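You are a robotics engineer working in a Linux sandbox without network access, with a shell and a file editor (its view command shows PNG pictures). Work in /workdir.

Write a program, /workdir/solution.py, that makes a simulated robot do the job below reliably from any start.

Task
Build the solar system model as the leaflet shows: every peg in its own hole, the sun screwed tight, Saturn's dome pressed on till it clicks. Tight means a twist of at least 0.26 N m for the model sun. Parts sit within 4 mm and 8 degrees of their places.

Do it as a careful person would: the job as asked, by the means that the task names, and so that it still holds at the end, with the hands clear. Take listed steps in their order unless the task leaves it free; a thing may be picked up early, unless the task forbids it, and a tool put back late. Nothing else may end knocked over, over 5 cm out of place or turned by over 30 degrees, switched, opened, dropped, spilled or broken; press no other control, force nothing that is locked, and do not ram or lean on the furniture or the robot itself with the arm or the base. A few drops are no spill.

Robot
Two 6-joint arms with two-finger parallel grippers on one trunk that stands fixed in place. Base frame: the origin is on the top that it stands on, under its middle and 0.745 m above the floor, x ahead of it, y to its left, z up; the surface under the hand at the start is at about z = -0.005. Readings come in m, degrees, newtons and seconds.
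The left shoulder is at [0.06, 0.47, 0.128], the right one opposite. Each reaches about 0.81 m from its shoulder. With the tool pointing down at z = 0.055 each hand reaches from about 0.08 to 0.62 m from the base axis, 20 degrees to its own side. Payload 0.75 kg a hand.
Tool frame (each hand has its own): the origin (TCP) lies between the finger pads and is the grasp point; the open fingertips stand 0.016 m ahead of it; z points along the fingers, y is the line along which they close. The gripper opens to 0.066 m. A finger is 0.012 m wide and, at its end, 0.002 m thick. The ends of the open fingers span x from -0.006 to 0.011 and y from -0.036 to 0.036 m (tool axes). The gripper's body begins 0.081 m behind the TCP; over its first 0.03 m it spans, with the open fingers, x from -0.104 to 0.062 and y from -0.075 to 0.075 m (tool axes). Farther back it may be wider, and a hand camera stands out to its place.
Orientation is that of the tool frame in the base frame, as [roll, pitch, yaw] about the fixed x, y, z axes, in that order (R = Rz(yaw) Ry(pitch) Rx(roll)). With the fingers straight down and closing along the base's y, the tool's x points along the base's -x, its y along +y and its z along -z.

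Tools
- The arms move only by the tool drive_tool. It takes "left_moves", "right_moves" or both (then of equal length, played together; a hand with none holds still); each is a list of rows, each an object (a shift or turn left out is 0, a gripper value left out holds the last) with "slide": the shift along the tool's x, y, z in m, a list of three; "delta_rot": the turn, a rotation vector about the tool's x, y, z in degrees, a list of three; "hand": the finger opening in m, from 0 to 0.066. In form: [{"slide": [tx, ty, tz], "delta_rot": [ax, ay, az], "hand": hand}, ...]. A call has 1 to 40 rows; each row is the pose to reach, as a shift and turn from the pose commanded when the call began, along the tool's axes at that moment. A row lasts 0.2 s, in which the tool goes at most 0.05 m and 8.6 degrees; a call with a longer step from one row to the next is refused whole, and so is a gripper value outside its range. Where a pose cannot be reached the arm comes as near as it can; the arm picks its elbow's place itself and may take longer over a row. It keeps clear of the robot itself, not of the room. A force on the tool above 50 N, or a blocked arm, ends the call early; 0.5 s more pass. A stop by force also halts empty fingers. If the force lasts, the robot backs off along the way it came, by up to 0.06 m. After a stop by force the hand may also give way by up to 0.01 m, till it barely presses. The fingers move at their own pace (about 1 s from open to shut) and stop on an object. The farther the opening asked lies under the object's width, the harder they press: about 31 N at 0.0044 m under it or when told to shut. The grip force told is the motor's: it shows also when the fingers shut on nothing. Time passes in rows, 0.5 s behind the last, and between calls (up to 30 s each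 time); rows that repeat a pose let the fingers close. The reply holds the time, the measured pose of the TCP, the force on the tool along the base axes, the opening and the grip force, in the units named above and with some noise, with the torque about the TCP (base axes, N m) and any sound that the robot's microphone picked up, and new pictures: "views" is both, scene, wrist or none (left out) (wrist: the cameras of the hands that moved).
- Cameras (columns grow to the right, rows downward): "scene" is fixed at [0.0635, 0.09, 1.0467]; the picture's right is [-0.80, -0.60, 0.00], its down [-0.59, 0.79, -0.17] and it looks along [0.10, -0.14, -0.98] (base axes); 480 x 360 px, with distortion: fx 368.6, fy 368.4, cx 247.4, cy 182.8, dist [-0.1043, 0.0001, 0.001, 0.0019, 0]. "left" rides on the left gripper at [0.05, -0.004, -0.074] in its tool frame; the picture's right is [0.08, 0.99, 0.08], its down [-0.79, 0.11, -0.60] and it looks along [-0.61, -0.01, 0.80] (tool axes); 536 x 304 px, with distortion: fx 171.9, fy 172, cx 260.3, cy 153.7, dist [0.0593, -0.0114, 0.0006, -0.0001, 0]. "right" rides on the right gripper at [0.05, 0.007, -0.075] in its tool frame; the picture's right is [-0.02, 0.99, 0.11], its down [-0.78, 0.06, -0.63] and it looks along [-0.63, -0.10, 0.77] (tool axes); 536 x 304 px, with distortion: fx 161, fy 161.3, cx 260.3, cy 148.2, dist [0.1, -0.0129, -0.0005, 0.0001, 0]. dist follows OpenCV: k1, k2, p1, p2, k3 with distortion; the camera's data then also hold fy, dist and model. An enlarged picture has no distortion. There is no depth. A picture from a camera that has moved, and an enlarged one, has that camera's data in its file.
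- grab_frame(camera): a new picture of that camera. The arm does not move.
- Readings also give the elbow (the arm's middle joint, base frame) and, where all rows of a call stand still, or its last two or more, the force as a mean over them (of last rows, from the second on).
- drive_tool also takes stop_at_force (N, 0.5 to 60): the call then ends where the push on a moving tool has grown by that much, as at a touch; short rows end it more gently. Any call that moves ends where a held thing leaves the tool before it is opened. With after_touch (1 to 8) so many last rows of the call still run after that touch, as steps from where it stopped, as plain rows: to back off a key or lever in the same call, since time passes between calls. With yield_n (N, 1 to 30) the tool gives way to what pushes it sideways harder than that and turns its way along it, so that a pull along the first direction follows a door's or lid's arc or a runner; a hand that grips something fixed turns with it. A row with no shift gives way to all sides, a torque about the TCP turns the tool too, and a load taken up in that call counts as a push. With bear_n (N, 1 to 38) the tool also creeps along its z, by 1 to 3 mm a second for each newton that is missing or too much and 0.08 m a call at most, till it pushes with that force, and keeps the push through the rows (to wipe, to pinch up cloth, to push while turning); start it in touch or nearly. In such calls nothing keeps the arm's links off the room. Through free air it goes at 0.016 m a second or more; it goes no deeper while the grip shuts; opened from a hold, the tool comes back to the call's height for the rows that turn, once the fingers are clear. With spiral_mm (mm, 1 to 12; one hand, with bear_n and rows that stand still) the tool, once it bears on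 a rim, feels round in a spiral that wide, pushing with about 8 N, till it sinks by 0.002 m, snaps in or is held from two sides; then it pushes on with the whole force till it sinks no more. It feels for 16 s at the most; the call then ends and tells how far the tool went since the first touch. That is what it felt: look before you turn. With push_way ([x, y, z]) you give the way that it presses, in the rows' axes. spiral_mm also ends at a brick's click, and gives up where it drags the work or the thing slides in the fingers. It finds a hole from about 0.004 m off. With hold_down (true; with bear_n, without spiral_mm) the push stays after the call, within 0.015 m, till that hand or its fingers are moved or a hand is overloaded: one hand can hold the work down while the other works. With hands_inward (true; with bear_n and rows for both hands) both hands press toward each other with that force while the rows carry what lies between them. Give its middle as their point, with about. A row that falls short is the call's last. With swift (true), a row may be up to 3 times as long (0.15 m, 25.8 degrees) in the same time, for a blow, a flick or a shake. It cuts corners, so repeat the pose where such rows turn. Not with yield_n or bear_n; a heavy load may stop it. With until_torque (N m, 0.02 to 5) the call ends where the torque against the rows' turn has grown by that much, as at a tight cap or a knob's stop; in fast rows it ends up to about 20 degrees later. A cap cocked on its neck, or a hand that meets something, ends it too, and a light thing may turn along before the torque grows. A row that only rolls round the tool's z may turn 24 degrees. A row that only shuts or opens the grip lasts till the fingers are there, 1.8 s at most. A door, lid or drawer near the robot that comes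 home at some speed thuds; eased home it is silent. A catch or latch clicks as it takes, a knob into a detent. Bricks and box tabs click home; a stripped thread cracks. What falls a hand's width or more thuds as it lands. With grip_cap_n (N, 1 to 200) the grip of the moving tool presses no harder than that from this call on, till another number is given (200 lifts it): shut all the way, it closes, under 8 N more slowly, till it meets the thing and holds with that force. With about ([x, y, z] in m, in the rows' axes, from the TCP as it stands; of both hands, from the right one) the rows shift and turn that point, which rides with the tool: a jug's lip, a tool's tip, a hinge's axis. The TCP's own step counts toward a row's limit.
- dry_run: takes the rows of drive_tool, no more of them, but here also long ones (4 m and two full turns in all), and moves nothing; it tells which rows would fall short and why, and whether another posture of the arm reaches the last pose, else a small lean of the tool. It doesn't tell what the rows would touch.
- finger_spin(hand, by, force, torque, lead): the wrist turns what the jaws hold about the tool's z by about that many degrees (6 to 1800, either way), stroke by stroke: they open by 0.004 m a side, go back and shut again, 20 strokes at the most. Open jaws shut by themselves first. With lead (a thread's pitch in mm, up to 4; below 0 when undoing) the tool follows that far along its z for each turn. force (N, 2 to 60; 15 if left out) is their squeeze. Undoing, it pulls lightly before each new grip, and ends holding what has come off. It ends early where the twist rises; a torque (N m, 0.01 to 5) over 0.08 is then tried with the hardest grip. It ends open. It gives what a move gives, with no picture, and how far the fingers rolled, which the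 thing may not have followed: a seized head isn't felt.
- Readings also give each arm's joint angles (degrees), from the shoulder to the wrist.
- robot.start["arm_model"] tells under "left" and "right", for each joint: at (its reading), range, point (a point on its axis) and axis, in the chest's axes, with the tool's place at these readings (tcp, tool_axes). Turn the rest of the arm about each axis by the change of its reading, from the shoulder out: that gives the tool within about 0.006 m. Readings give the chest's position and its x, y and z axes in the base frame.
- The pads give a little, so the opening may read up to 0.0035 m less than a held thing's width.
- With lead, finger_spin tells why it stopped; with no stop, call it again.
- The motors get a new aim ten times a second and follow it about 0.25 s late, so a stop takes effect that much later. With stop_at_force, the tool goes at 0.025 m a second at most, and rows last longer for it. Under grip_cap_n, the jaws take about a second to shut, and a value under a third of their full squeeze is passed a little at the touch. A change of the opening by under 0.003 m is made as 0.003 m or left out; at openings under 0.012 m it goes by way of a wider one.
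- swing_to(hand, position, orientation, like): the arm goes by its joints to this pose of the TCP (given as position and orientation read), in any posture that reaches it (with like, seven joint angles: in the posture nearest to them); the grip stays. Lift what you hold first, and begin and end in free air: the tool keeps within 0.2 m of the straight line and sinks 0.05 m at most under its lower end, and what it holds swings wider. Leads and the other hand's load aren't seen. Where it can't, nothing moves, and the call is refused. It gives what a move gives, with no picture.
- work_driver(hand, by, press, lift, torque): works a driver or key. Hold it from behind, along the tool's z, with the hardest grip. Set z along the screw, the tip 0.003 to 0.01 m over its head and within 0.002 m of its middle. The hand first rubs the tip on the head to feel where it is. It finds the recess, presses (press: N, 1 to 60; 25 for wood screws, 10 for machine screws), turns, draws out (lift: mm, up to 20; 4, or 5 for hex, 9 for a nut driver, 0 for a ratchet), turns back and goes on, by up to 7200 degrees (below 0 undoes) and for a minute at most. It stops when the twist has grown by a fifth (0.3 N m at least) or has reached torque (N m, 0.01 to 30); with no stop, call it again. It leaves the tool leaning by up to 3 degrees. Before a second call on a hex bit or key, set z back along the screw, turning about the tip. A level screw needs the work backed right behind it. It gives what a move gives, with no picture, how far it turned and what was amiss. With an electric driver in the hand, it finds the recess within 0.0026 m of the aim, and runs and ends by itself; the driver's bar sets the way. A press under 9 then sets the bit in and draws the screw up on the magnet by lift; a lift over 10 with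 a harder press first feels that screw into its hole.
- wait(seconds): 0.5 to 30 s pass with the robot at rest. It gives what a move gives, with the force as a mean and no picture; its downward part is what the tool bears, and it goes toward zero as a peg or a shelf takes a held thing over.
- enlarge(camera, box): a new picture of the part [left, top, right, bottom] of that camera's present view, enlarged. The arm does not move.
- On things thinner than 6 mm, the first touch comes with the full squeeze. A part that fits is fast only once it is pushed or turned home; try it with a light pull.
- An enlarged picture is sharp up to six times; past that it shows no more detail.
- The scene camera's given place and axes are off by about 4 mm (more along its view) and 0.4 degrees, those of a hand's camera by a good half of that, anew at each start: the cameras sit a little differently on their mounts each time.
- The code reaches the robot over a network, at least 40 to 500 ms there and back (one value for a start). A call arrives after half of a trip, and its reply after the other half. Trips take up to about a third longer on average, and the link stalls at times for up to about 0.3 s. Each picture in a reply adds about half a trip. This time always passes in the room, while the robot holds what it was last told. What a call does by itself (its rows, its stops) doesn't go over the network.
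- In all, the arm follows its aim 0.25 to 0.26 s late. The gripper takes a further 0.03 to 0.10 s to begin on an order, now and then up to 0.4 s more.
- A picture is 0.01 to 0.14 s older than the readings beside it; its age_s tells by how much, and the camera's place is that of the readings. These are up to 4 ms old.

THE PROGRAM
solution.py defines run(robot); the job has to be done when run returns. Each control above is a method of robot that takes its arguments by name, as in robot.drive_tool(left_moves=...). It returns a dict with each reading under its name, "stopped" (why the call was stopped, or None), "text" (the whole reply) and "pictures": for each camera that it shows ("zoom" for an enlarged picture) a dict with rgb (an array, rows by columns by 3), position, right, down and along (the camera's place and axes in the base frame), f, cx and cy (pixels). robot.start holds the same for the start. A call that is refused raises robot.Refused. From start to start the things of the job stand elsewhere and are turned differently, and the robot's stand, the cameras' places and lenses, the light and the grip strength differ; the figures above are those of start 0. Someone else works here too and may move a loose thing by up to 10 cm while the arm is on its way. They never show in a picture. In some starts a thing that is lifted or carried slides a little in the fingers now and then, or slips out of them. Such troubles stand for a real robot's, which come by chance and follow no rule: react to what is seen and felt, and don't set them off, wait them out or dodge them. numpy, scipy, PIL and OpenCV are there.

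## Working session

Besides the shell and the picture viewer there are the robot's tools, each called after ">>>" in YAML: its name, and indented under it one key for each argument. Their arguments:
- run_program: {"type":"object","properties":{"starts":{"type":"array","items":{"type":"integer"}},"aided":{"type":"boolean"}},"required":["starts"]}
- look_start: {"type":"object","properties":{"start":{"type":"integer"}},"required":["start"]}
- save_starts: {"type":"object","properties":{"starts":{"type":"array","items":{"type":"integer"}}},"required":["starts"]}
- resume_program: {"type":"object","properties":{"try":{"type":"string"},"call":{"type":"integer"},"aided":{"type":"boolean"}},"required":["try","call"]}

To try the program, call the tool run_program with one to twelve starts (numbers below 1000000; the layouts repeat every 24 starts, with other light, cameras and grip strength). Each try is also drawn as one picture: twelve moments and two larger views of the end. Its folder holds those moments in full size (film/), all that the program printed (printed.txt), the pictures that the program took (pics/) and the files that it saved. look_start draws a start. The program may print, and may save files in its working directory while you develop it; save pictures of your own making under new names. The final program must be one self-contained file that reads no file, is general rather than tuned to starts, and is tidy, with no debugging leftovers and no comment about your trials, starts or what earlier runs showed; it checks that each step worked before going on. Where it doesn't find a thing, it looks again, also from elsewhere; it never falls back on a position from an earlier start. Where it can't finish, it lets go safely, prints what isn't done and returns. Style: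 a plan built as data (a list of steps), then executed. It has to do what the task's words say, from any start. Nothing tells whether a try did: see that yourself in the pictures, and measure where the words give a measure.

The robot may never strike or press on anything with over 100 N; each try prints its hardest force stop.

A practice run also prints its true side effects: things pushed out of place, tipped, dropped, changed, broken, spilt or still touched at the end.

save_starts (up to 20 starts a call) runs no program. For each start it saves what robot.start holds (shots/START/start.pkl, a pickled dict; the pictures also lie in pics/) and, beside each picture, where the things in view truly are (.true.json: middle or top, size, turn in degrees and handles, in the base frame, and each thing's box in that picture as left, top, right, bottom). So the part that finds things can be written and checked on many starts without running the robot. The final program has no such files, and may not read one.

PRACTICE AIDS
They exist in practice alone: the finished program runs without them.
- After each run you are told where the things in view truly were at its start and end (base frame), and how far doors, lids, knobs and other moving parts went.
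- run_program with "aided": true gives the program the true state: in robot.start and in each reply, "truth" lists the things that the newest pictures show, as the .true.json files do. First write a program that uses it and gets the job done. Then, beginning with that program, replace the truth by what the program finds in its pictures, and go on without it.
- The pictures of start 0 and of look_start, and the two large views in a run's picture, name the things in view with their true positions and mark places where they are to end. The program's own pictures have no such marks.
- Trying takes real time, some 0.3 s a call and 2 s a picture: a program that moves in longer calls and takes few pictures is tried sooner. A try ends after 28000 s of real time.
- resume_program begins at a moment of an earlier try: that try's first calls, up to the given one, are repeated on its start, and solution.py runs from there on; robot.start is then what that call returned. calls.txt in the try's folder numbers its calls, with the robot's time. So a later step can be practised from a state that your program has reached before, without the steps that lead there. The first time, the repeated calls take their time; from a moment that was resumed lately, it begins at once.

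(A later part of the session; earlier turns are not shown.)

View /tmp/m.png

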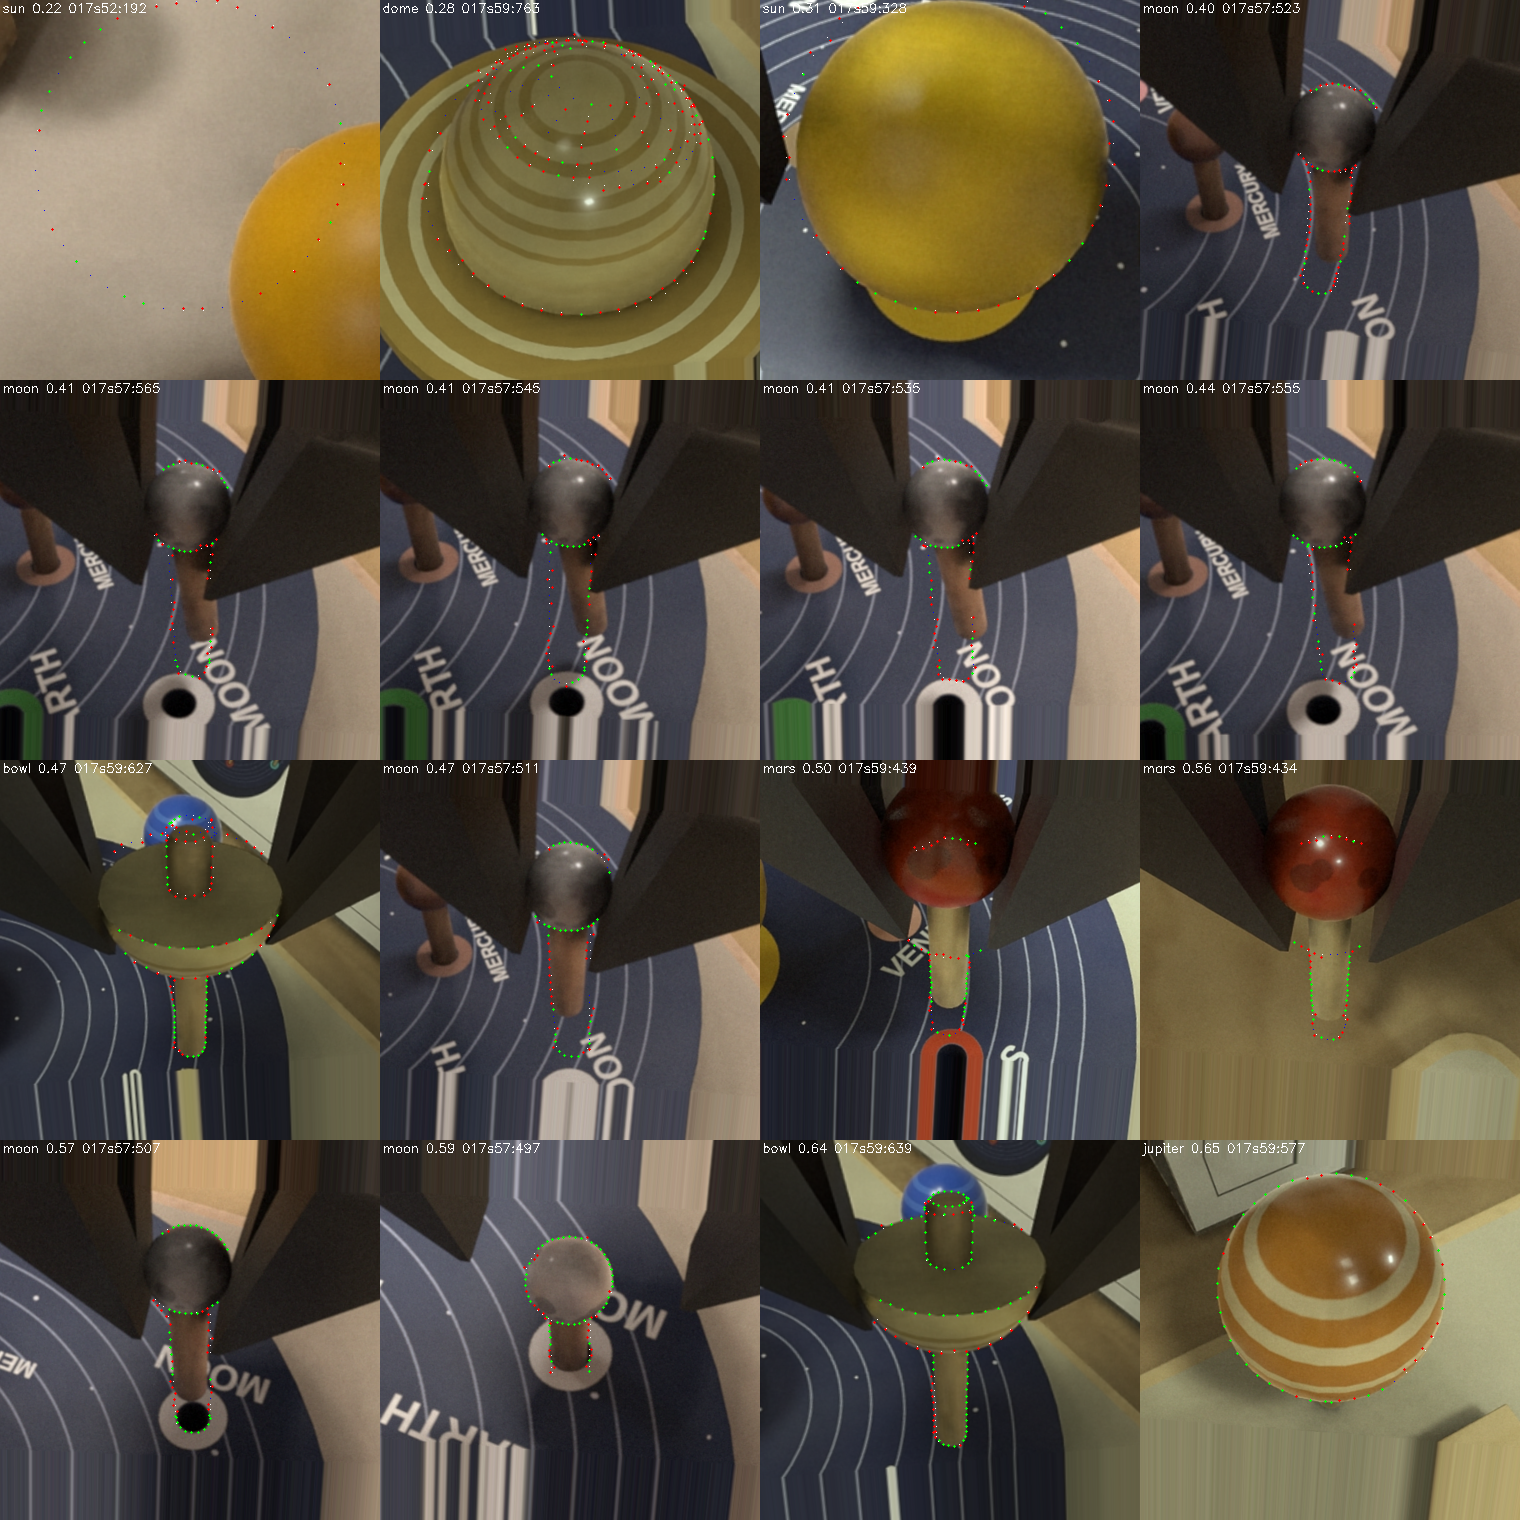

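```bash
cd /workdir && wc -l src/*.py && cat src/10_kit.py src/20_view.py
```

```text
  143 src/10_kit.py
  210 src/20_view.py
  236 src/25_parts.py
  267 src/30_arm.py
  112 src/40_plan.py
  421 src/50_job.py
 1389 total
"""Build the solar system model with two arms and their hand cameras.

The printed orbit disc is the reference for everything: each picture of it locates the
camera, and those pictures calibrate both arms.  The loose parts are found by their outlines
in many pictures.  PLAN lists the leaflet's steps; each one is carried out, checked by
camera or by feel, and tried again if need be.  Lengths are in metres, angles in radians.
"""
import itertools
from collections import namedtuple
from functools import cached_property

import cv2
import numpy as np
from numpy.linalg import norm
from scipy.optimize import linear_sum_assignment
from scipy.spatial.transform import Rotation

DEG = np.pi / 180
UP = np.array([0., 0., 1.])


# ------------------------------------------------------------------ geometry

def unit(v):
    return v / (norm(v, axis=-1, keepdims=True) + 1e-12)


def dot(a, b):
    return np.sum(a * b, axis=-1)


def flat(v):
    return v * [1, 1, 0]


def angle_between(a, b):
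    return np.arccos(np.clip(dot(unit(a), unit(b)), -1, 1))


def polar(radius, degrees):
    return radius * np.array([np.cos(degrees * DEG), np.sin(degrees * DEG), 0.])


def circle(n):
    """n unit vectors round the z axis."""
    a = np.arange(n) * 2 * np.pi / n
    return np.stack([np.cos(a), np.sin(a), 0 * a], -1)


def turn(axis, angle):
    """Rotation matrices about coordinate axis 0, 1 or 2."""
    angle = np.asarray(angle, float)
    i, j = (axis + 1) % 3, (axis + 2) % 3
    R = np.zeros(angle.shape + (3, 3))
    R[..., axis, axis] = 1
    R[..., i, i] = R[..., j, j] = np.cos(angle)
    R[..., j, i], R[..., i, j] = np.sin(angle), -np.sin(angle)
    return R


def rot(vector):
    return Rotation.from_rotvec(vector).as_matrix()


def rotvec(R):
    return Rotation.from_matrix(R).as_rotvec()


def inv(R):
    return np.swapaxes(R, -1, -2)


def tip_over(a, b):
    """The smallest rotation that takes direction a to direction b."""
    return rot(unit(np.cross(a, b)) * angle_between(a, b)[..., None])


def tool_axes(heading, tilt=0.):
    """The fingers point down, then lean by tilt toward heading, where the camera looks."""
    return turn(2, heading) @ turn(1, np.pi - np.asarray(tilt))


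def robust_step(J, error, prior, floor, start):
    """Solve J x = error, ignoring outliers; prior is each unknown's expected size."""
    x, scale = np.zeros(J.shape[1]), start
    for _ in range(10):
        left = error - J @ x
        scale = max(floor, min(scale, 3 * np.median(abs(left))))
        weighted = J.T / (1 + (left / scale) ** 2) ** 2
        H = weighted @ J + np.diag((floor / np.asarray(prior)) ** 2)
        x = np.linalg.solve(H, weighted @ error)
    return x, error - J @ x, H


# ------------------------------------------------------------------ the kit
# Its proportions; the common scale is measured.  Places are in the disc's frame: the origin
# is the middle of its face and the lettering reads along x.

DISC_RADIUS, BOARD_HALF = .12, np.array([.33, .14])
BOARD_LEVEL, TABLE_LEVEL = -.02, -.026
# The board's racks and stands: middle, half sizes and top.
FIXTURES = [(-.23, y, .054, .014, -.006) for y in (.07, -.005, -.08)] + [
    (.23, -.08, .054, .014, -.006), (.19, -.005, .014, .014, -.006), (.19, .08, .004, .004, -.008),
    (.27, .08, .009, .009, 0), (.27, -.004, .012, .012, 0)]
HOLE_DEPTH, STUD_HEIGHT, THREAD_START, THREAD_PITCH, PIN_HEIGHT = .014, .012, .0073, .0025, .0111
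ORBITS = [.0459, .0549, .06395, .07395, .083, .091, .09905, .106]
SPOT_RADIUS, MARK_RADIUS, HOLE_RADIUS = .0202, .0082, .0039
HOLES = {'mercury': polar(.046, 250), 'venus': polar(.055, 330), 'earth': polar(.064, 200),
         'mars': polar(.074, 290), 'jupiter': polar(.0832, 140), 'bowl': polar(.091, 45),
         'uranus': polar(.099, 355), 'neptune': polar(.1061, 95), 'moon': polar(.0931, 218.95)}

# A part is a ball, of which the span between two heights exists, and rods (radius, bottom,
# top) on one axis.  Heights count from the ball's centre.  Prints are circles (radius, height,
# step) where the surface turns brighter (1) or darker (-1) toward the outside.
Shape = namedtuple('Shape', 'radius span rods colour prints', defaults=[()])


def peg(radius):
    end = -.04 - .6 * radius
    return [(.00355, end + .001, 0), (.0025, end, 0)]


def planet(radius, colour):
    return Shape(.99 * radius, (-radius, radius), peg(radius), colour)


SHAPES = {
    'sun': Shape(.025, (-.025, .025), [(.012, -.036, 0)], (.78, .61, .13)),
    'mercury': planet(.008, (.73, .56, .40)),
    'venus': planet(.011, (.69, .54, .48)),
    'earth': planet(.012, (.39, .79, .46)),
    'moon': planet(.007, (.59, .59, .55)),
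    'mars': planet(.0095, (.91, .32, .25)),
    'jupiter': planet(.021, (.78, .54, .31)),
    'uranus': planet(.015, (.36, .68, .63)),
    'neptune': planet(.0145, (.31, .47, .83)),
    'bowl': Shape(.0168, (-.017, 0), peg(.017) + [(.0168, 0, 0), (.004, 0, .0101), (.003, 0, PIN_HEIGHT)],
                  (.66, .61, .44)),
    'ring': Shape(.0293, (0, 0), [(.0293, -.002, .002)], (.72, .60, .35),
                  [(r, .002, (-1) ** i) for i, r in enumerate([.0201, .0217, .0251, .0267])]),
    'dome': Shape(.0169, (0, .017), [(.0169, -.004, 0)], (.68, .61, .41),
                  [(*polar(.017, a)[:2], (-1) ** i) for i, a in enumerate([43, 48, 56, 61, 67, 72])]),
}


# ------------------------------------------------------------------ pictures

# Corners of a finger in tool axes, from the middle of its pad's plane.
FINGER = np.array([[-.004, 0, .018], [.012, 0, .018], [-.004, .004, .018], [.012, .004, .018],
                   [-.02, 0, -.065], [.034, 0, -.065], [-.02, .028, -.065], [.034, .028, -.065]])


def sample(image, uv):
    uv = np.asarray(uv, 'f4')
    return cv2.remap(image, uv[..., 0], uv[..., 1], cv2.INTER_LINEAR,
                     borderMode=cv2.BORDER_REPLICATE)


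def peak(response):
    """Each row's highest point: its index, its place in -1..1 and whether it lies inside."""
    n = response.shape[1]
    top = response.argmax(1)
    i, rows = np.clip(top, 1, n - 2), np.arange(len(top))
    a, b, c = response[rows, i - 1], response[rows, i], response[rows, i + 1]
    fine = i + np.clip((a - c) / (2 * (a - 2 * b + c) - 1e-9), -1, 1)
    return (rows, i), 2 * fine / (n - 1) - 1, top == i


def camera_pose(picture):
    axes = np.array([picture['right'], picture['down'], picture['along']]).T
    return np.array(picture['position'], float), rot(rotvec(axes))


class View:
    """An enlarged picture, with its camera's place C and axes M."""

    def __init__(self, picture, arm):
        self.rgb, self.f = picture['rgb'], picture['f']
        self.middle = np.array([picture['cx'], picture['cy']])
        self.size = np.array(self.rgb.shape[1::-1])
        self.arm, self.opening = arm, arm.opening
        C, M = camera_pose(picture)
        R = M @ arm.mount[1].T
        self.joints = arm.joints(C - R @ arm.mount[0], R)
        self.place()

    def place(self):
        self.C, self.M = self.arm.camera(self.joints)
        self.tool = self.arm.forward(self.joints, self.arm.error)

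    @cached_property
    def clear(self):
        """Where the picture is not covered by the hand's own fingers."""
        mask = np.ones(self.rgb.shape[:2], 'u1')
        for side in (1, -1):
            corners = (FINGER + [0, self.opening / 2, 0]) * [1, side, 1]
            uv = self.pixel(self.tool[0] + corners @ self.tool[1].T)
            cv2.fillConvexPoly(mask, cv2.convexHull(uv.astype('i4')), 0)
        return mask

    @cached_property
    def edges(self):
        """Rays through the picture's edges and the directions across them, in camera axes."""
        image = cv2.GaussianBlur(np.sqrt(self.rgb + np.float32(10)), (0, 0), 1.)
        gx, gy = cv2.Sobel(image, -1, 1, 0, scale=100), cv2.Sobel(image, -1, 0, 1, scale=100)
        strength = np.hypot(gx, gy)
        noise = np.percentile(strength[::4, ::4].max(2), 25)
        found = cv2.Canny(gx.astype('i2'), gy.astype('i2'), 25 + 2 * noise, 50 + 3 * noise,
                          L2gradient=True)
        y, x = np.nonzero(found * self.clear)
        channel = strength[y, x].argmax(1)
        rays = unit(np.c_[np.c_[x, y] - self.middle, np.full(len(x), self.f)])
        across = unit(np.cross(rays, np.c_[-gy[y, x, channel], gx[y, x, channel], 0 * x]))
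        return rays.astype('f4'), across.astype('f4')

    def shows(self, X):
        uv = self.pixel(X)
        x, y = np.moveaxis(np.clip(uv, 0, self.size - 1).astype(int), -1, 0)
        between = abs((X - self.tool[0]) @ self.tool[1][:, 1]) < self.opening / 2 - .002
        return self.inside(uv) & ((self.clear[y, x] > 0) | between)

    def pixel(self, X):
        d = (X - self.C) @ self.M
        return self.middle + self.f * d[..., :2] / np.maximum(d[..., 2:], 1e-3)

    def ray(self, uv):
        d = (uv - self.middle) / self.f
        return unit(np.concatenate([d, np.ones_like(d[..., :1])], -1) @ self.M.T)

    def inside(self, uv, margin=3):
        return ((uv > margin) & (uv < self.size - 1 - margin)).all(-1)

    def pose_jacobian(self, X):
        d = (X - self.C) @ self.M
        x, y, z = d[:, 0] / d[:, 2], d[:, 1] / d[:, 2], d[:, 2]
        return self.f * np.stack([np.c_[-1 / z, 0 * z, x / z, x * y, -1 - x * x, y],
                                  np.c_[0 * z, -1 / z, y / z, 1 + y * y, -x * y, -x]], 1)

    def nudge(self, step):
        self.C, self.M = self.C + self.M @ step[:3], self.M @ rot(step[3:6])


# ------------------------------------------------------------------ the orbit disc

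def find_marks(view, centre, half):
    """Dark holes inside bright rings on the level of centre: their places and pixels."""
    steps = np.arange(-half, half, .001)
    grid = centre + np.stack(np.meshgrid(steps, steps, [0.]), -1)[:, :, 0]
    uv = view.pixel(grid)
    light = cv2.GaussianBlur(np.log(sample(view.rgb.max(2), uv) + np.float32(12)), (0, 0), .8)

    def around(mm):
        shifts = np.round(mm * circle(12)[:, :2]).astype(int)
        return np.sort([np.roll(light, s, (0, 1)) for s in shifts], 0)

    ring = around(6)
    score = np.minimum(ring[0] - light, 2 * (ring[6] - around(11)[6])) * view.inside(uv)
    tops = (score == cv2.dilate(score, np.ones((11, 11)))) & (score > .25)
    best = np.argsort(-score[tops])[:16]
    return grid[tops][best], uv[tops][best]


def match_marks(points, known=None):
    """Lay the hole pattern on the points: matched indices, complex turn and origin."""
    model = np.array([complex(*h[:2]) for h in HOLES.values()])
    seen = points[:, 0] + 1j * points[:, 1]
    best, result = 4.6 if known is None else 2.7, None
    for i, j in itertools.combinations(range(len(seen)), 2):
        turns = (seen[j] - seen[i]) / (model - model[:, None] + 1e-9)
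        likely = abs(abs(turns) - 1) < .25 if known is None else abs(turns - known) < .25
        for a, b in zip(*np.nonzero(likely)):
            origin = seen[i] - turns[a, b] * model[a]
            gaps = abs((origin + turns[a, b] * model)[:, None] - seen)
            fits = np.maximum(0, 1 - (gaps.min(1) / .009) ** 2)
            if fits.sum() > best:
                best, result = fits.sum(), (fits > 0, gaps.argmin(1)[fits > 0], turns[a, b], origin)
    return result


def disc_lines():
    """Points on the disc's print, their normals, and the step there (0 for a bright line)."""
    circles = [(0, r, int(r * 1500), 0) for r in ORBITS] + [(0, SPOT_RADIUS, 40, -1)]
    for hole in HOLES.values():
        circles += [(hole, MARK_RADIUS, 24, -1), (hole, HOLE_RADIUS, 12, 1)]
    rows = [(c + r * circle(n), circle(n), np.full(n, step)) for c, r, n, step in circles]
    return [np.concatenate(column) for column in zip(*rows)]


class Disc:
    """The disc's pose and the kit's scale."""
    LINES = disc_lines()

    def __init__(self, origin, yaw, scale):
        self.origin, self.yaw, self.scale = origin, yaw, scale

    @classmethod
    def find(cls, view, centre):
        match = match_marks(find_marks(view, centre, .3)[0])
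        if match is None:
            return None
        origin = np.array([match[3].real, match[3].imag, centre[2]])
        return cls(origin, np.angle(match[2]), .96)

    def world(self, local):
        return self.origin + self.scale * np.asarray(local) @ turn(2, self.yaw).T

    def local(self, X):
        return (X - self.origin) @ turn(2, self.yaw) / self.scale

    def snap(self, view):
        """Roughly place a camera whose pose is far off, by the ringed holes."""
        points, uv = find_marks(view, self.origin, .24)
        match = match_marks(points, self.scale * np.exp(1j * self.yaw)) or match_marks(points)
        if match is None:
            return False
        X, uv = self.world(list(HOLES.values()))[match[0]], uv[match[1]]
        back = turn(2, self.yaw - np.angle(match[2]))
        view.C = self.origin + back @ (view.C - [match[3].real, match[3].imag, self.origin[2]])
        view.M = back @ view.M
        for _ in range(8):
            J = view.pose_jacobian(X).reshape(-1, 6)
            damping = np.diag([1e5] * 3 + [1e3] * 3)
            view.nudge(np.linalg.solve(J.T @ J + damping, J.T @ (uv - view.pixel(X)).ravel()))
        return True

    def track(self, view):
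        """Place the camera exactly by the print.  Gives the pose's covariance, or None."""
        points, normals, step = self.LINES
        X, outward = self.world(points), normals @ turn(2, self.yaw).T
        image = cv2.GaussianBlur(view.rgb.max(2).astype('f4'), (0, 0), .7)
        for reach in (.003, .002, .0012, .001):
            uv = view.pixel(X)
            n = unit(view.pixel(X + 1e-4 * np.cross(UP, outward)) - uv)[:, ::-1] * [1, -1]
            zoom = dot(view.pixel(X + 1e-4 * outward) - uv, n) / 1e-4
            n, zoom = n * np.sign(zoom)[:, None], abs(zoom)
            span, gap = np.clip(zoom * reach, 1.2, 20), np.clip(zoom * .0008, 1.5, 8)[:, None]
            offsets = np.linspace(-1, 1, 21) * span[:, None]
            a, b, c, d, e = [sample(image, uv[:, None] + (offsets + o)[..., None] * n[:, None])
                             for o in (-gap, -.8, 0, .8, gap)]
            edge = step[:, None] * (d - b)
            at, place, ok = peak(np.where(step[:, None] == 0, c - (a + e) / 2, edge))
            ok &= view.inside(uv, 4) & (zoom > 450) & ((X - view.C) @ view.M[:, 2] > .02)
            ok &= np.where(step == 0, (c - np.maximum(a, e))[at] > 3, edge[at] > 9)
            if ok.sum() < 100:
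                return None
            J = np.einsum('nij,ni->nj', view.pose_jacobian(X[ok]), n[ok])
            x, left, H = robust_step(np.c_[J, step[ok] == -1, step[ok] == 1], (place * span)[ok],
                                     [.015] * 3 + [.05] * 3 + [.15] * 2, .15, np.median(span))
            view.nudge(x)
        good = abs(left) < np.maximum(.5, .0002 * zoom[ok])
        if good.sum() < 150 or good.mean() < .65 or (good & (step[ok] != 0)).sum() < 30:
            return None
        return np.linalg.inv(H)[:6, :6] * .6 ** 2
```

```bash
cd /workdir && cat src/25_parts.py
```

```text
# ------------------------------------------------------------------ the loose parts

def spread_directions(n):
    z, azimuth = np.linspace(1, -.4, n), np.arange(n) * np.pi * (3 - 5 ** .5)
    return np.c_[np.sqrt(1 - z * z)[:, None] * np.c_[np.cos(azimuth), np.sin(azimuth)], z]


DIRECTIONS = spread_directions(4000)


class Part:
    """One part: its ball's centre and its upward axis.  What lies under floor is hidden."""

    def __init__(self, name, scale, centre, axis=UP, floor=-np.inf):
        shape = SHAPES[name]
        self.name, self.scale, self.centre, self.axis = name, scale, centre, axis
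        self.radius, self.floor = scale * shape.radius, floor
        self.span, self.rods = scale * np.array(shape.span), scale * np.array(shape.rods)
        self.prints = [(scale * r, scale * height, step) for r, height, step in shape.prints]
        self.length, self.top = -self.rods[:, 1].min(), max(self.span[1], self.rods[:, 2].max())
        self.match = self.support = 0.

    def at(self, centre, axis=UP, floor=-np.inf):
        return Part(self.name, self.scale, centre, axis, floor)

    def moved(self, shift, R=np.eye(3)):
        return self.at(shift + R @ self.centre, R @ self.axis)

    @property
    def foot(self):
        return self.centre - self.length * self.axis

    @property
    def tilt(self):
        return angle_between(self.axis, UP)

    def bounds(self, margin=.004):
        corners = np.r_[np.eye(3), -np.eye(3)]
        return np.r_[self.centre + (1.2 * self.radius + margin) * corners,
                     self.foot + (self.rods[0, 0] + margin) * corners]

    def contains(self, X):
        height = (X - self.centre) @ self.axis
        far2 = dot(X - self.centre, X - self.centre)
        inside = (far2 < (self.radius - 1e-4) ** 2) & (self.span[0] < height) & (height < self.span[1])
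        for radius, bottom, top in self.rods:
            inside |= (far2 - height ** 2 < (radius - 1e-4) ** 2) & (bottom < height) & (height < top)
        return inside

    def outline(self, view, rods, prints):
        """The edges that this view would show: points, the directions across them, and steps."""
        sight = self.centre - view.C
        round_sight = circle(48) @ tip_over(UP, sight).T
        sine = min(self.radius / norm(sight), .9)
        X = self.radius * (np.sqrt(1 - sine ** 2) * round_sight - sine * unit(sight))
        exists = (self.span[0] < X @ self.axis) & (X @ self.axis < self.span[1])
        lines = [(X[exists], np.cross(sight, round_sight)[exists], 0)]
        circles = list(self.prints) if prints else []
        for radius, bottom, top in self.rods if rods else []:
            circles += [(radius, height, 0) for height in {bottom, top or bottom}]
            side = np.cross(self.axis, sight)
            sine = min(radius / norm(side), 1)
            heights = np.arange(bottom + .001, top, .002)[:, None]
            for way in (1, -1):
                spoke = way * np.sqrt(1 - sine ** 2) * unit(side) + sine * np.cross(self.axis, unit(side))
                lines.append((heights * self.axis + radius * spoke, self.axis + 0 * heights, 0))
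        spokes = circle(48) @ tip_over(UP, self.axis).T
        for radius, height, step in circles:
            some = spokes[::3 if radius < .01 else 1]
            lines.append((height * self.axis + radius * some, np.cross(some, self.axis), step))
        X, T, steps = (np.concatenate(column) for column in
                       zip(*[(self.centre + X, T, np.full(len(X), step)) for X, T, step in lines]))
        rays = unit(X - view.C)
        hidden = self.contains(X - np.geomspace(.0007, .07, 22)[:, None, None] * rays).any(0)
        seen = view.shows(X) & ~hidden & (X[:, 2] > self.floor)
        return X[seen], unit(np.cross(T, rays))[seen], steps[seen]

    def edge_offsets(self, view, reach, rods=True):
        """Outline points, their normals, pixels per metre and how far off the edges lie (or nan)."""
        X, N, steps = self.outline(view, rods, prints=rods and reach <= .001 or self.name == 'ring')
        if len(X) == 0:
            return X, N, X[:, 0], X[:, 0]
        uv = view.pixel(X)
        n = (view.pixel(X + 1e-4 * N) - uv) / 1e-4
        zoom, n = norm(n, axis=1), unit(n)
        span, gap = np.maximum(zoom * reach, 2.5), np.maximum(.8, zoom * .00015)[:, None, None]
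        line = uv[:, None] + (np.linspace(-1, 1, 25) * span[:, None])[..., None] * n[:, None]
        along = n[:, None, ::-1] * [1.5, -1.5]
        a, b = (sum((sample(view.rgb, line + gap * (way * n[:, None] + k * along)) + 10.) ** 2
                    for k in (-1, 0, 1)) for way in (1, -1))
        slope = (a - b) / a.mean(1, keepdims=True) ** .75
        response = np.where(steps[:, None] == 0, norm(slope, axis=-1),
                            np.maximum(0, .6 * steps[:, None] * slope.sum(-1)))
        response *= 1 - .5 * np.linspace(-1, 1, 25) ** 2
        at, place, ok = peak(response)
        ok &= response[at] > .5 + 2 * np.percentile(response, 15, axis=1)
        return X, N, zoom, np.where(ok, place * span, np.nan)

    def fit(self, views, reaches=(.003, .0015, .001), rods=True, slack=.2):
        """Move the part onto its edges in these views; match becomes the share that is found."""
        for reach in reaches:
            rows, errors, zooms = [], [], []
            for i, view in enumerate(views):
                X, N, zoom, error = self.edge_offsets(view, reach, rods)
                J = np.zeros((len(X), 6 + 2 * len(views)))
                J[:, :3], J[:, 3:6] = N, np.cross(X - self.centre, N)
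                J[:, 6 + 2 * i:8 + 2 * i] = N @ view.M[:, :2] * norm(self.centre - view.C)
                weight = np.minimum(1, (2500 / zoom) ** .5)
                rows.append(J * (zoom * weight)[:, None])
                errors.append(error * weight)
            error = np.concatenate(errors + [[]])
            found = np.isfinite(error)
            if found.sum() < 12:
                self.match = self.support = 0.
                return self
            prior = [.005] * 3 + [slack] * 3 + [.0004] * 2 * len(views)
            x, left, _ = robust_step(np.concatenate(rows)[found], error[found], prior, .35, 3000 * reach)
            self.centre, self.axis = self.centre + x[:3], rot(x[3:6]) @ self.axis
        self.match = (abs(left) < .6).sum() / (len(error) + 10)
        self.support = (self.match - .5) * (len(error) + 10)
        return self

    def likely_axes(self, views, count=6):
        """The axes for which both sides of the peg or collar would lie on edges."""
        radius = self.rods[0, 0]
        heights = np.linspace(self.radius + .001, self.length - .002, 5)[:, None, None]
        score = 0
        for view in views:
            sight = self.centre - view.C
            side = unit(np.cross(DIRECTIONS, sight))
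            for way in (1, -1):
                X = self.centre - heights * DIRECTIONS + way * radius * side
                a, b = (np.sqrt(sample(view.rgb, view.pixel(X + step * side)) + 10.)
                        for step in (-.0015, .0015))
                beside = angle_between(X - view.C, sight) > (self.radius + .002) / norm(sight)
                score += ((np.minimum(norm(a - b, axis=-1), 2) - 1) * (beside & view.shows(X))).sum(0)
        axes = []
        for _ in range(count):
            axes.append(DIRECTIONS[np.argmax(score)])
            score = np.where(DIRECTIONS @ axes[-1] > .98, -np.inf, score)
        return axes

    def recognise(self, views):
        """Fit a part of which only the rough place is known."""
        views = best_views(views, self.centre, self.radius)
        if self.name in ('ring', 'bowl', 'dome'):
            return self.fit(views, (.004, .0025, .0015), slack=.001).fit(views, (.001, .001))
        if self.fit(views, (.004, .002, .001), rods=False).match < .42:
            return self.at(self.centre)
        tries = [self.at(self.centre, axis).fit(views) for axis in [UP] + self.likely_axes(views)]
        return max(tries, key=lambda part: part.support)

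    def colour_error(self, views):
        """How far the ball's hue lies from its usual one."""
        spots = self.centre + self.radius * np.r_[.35 * circle(8), .7 * circle(12)]
        seen = [sample(v.rgb, v.pixel(spots[None]))[0][v.shows(spots)] + 1.
                for v in best_views(views, self.centre, self.radius)]
        return norm(np.median(unit(np.concatenate(seen)), axis=0) - SHAPES[self.name].colour)


def best_views(views, centre, radius, count=6):
    """The pictures, from different places, that show most of a ball there."""
    points = centre + radius * np.r_[np.eye(3), -np.eye(3)]
    rated = [(v.shows(points).mean() ** 2 * v.f ** .3 / norm(centre - v.C), v)
             for v in views if v.inside(v.pixel(centre))]
    chosen = []
    for rating, view in sorted(rated, key=lambda pair: -pair[0]):
        if rating > 0 and all(norm(view.C - other.C) > .01 for other in chosen):
            chosen.append(view)
    return chosen[:count]


class EdgeVotes:
    """Proposes places for round things: each edge votes for the centres that would explain it."""

    def __init__(self, views):
        rows = []
        for view in views:
            rays, across = (e @ view.M.T.astype('f4') for e in view.edges)
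            steep = rays[:, 2] < -.45
            width = view.edges[0][:, 2] ** 1.5 / view.f
            rows.append(np.c_[view.C + 0 * rays, rays, across, width][steep].astype('f4'))
        rows = np.concatenate(rows).T.copy()
        self.eye, self.ray, self.across, self.width = rows[:3], rows[3:6], rows[6:9], rows[9]
        self.level = unit((self.across[:2]).T).T
        self.sector = (np.arctan2(self.level[1], self.level[0]) * 4 / np.pi + 8).astype('i4')

    def places(self, radius, height, is_ball, count):
        cell = .001 + radius / 10
        corner, shape = np.array([[-.05], [-.6]], 'f4'), (int(.75 / cell), int(1.2 / cell))
        votes = np.zeros((*shape, 8))
        for way in (1, -1):
            out = np.float32(way * radius) * (self.across if is_ball else np.r_[self.level, 0 * self.level[:1]])
            far = (np.float32(height) - self.eye[2] - out[2]) / self.ray[2]
            i, j = ((self.eye[:2] + out[:2] + far * self.ray[:2] - corner) / np.float32(cell)).astype('i4')
            ok = (i > 0) & (j > 0) & (i < shape[0]) & (j < shape[1])
            index = (i * shape[1] + j) * 8 + (self.sector + 2 * way) % 8
            votes += np.bincount(index[ok], (far * self.width)[ok], votes.size).reshape(votes.shape)
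        votes = cv2.GaussianBlur(votes.astype('f4'), (3, 3), .7) / np.float32(radius)
        score = np.log(votes + .03).mean(2) - .5 * np.log(cv2.blur(votes, (9, 9)) + .03).mean(2)
        tops = np.argwhere(score == cv2.dilate(score, np.ones((7, 7))))
        tops = tops[np.argsort(-score[tops[:, 0], tops[:, 1]])[:count]]
        return [(score[i, j], np.r_[corner[:, 0] + cell * np.add([i, j], .5), height]) for i, j in tops]


def find_parts(names, views, disc, known=()):
    """The named parts that show in the views, apart from the places of the known ones."""
    votes, found = EdgeVotes(views), []
    for name in names:
        part = Part(name, disc.scale, None)
        low = disc.world([0, 0, TABLE_LEVEL])[2] + min(part.radius, part.length)
        high = disc.origin[2] + max(part.length - .018, min(part.radius, part.length))
        places = [place for height in np.arange(high, low - .002, -.003)
                  for place in votes.places(part.radius, height, name not in ('ring', 'bowl'), 30)]
        tried = []
        for _, centre in sorted(places, key=lambda place: -place[0]):
            if all(norm(centre - c) > .008 for c in tried + [other.centre for other in known]):
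                tried.append(centre)
                if part.at(centre).colour_error(views) > .2:
                    continue
                guess = part.at(centre).recognise(views)
                guess.rank = len(tried)
                if guess.match > .4:
                    found.append((guess.match - guess.colour_error(views), guess))
                if guess.match > .7 and found[-1][0] > .6 and len(tried) > 5 or len(tried) > 100:
                    break
    parts = {}
    for rating, part in sorted(found, key=lambda pair: -pair[0]):
        part.rating = rating
        free = all(norm(part.centre - p.centre) > max(part.radius, p.radius) for p in parts.values())
        if rating > .3 and free and part.name not in parts:
            parts[part.name] = part
    find_parts.found = found
    return parts
```

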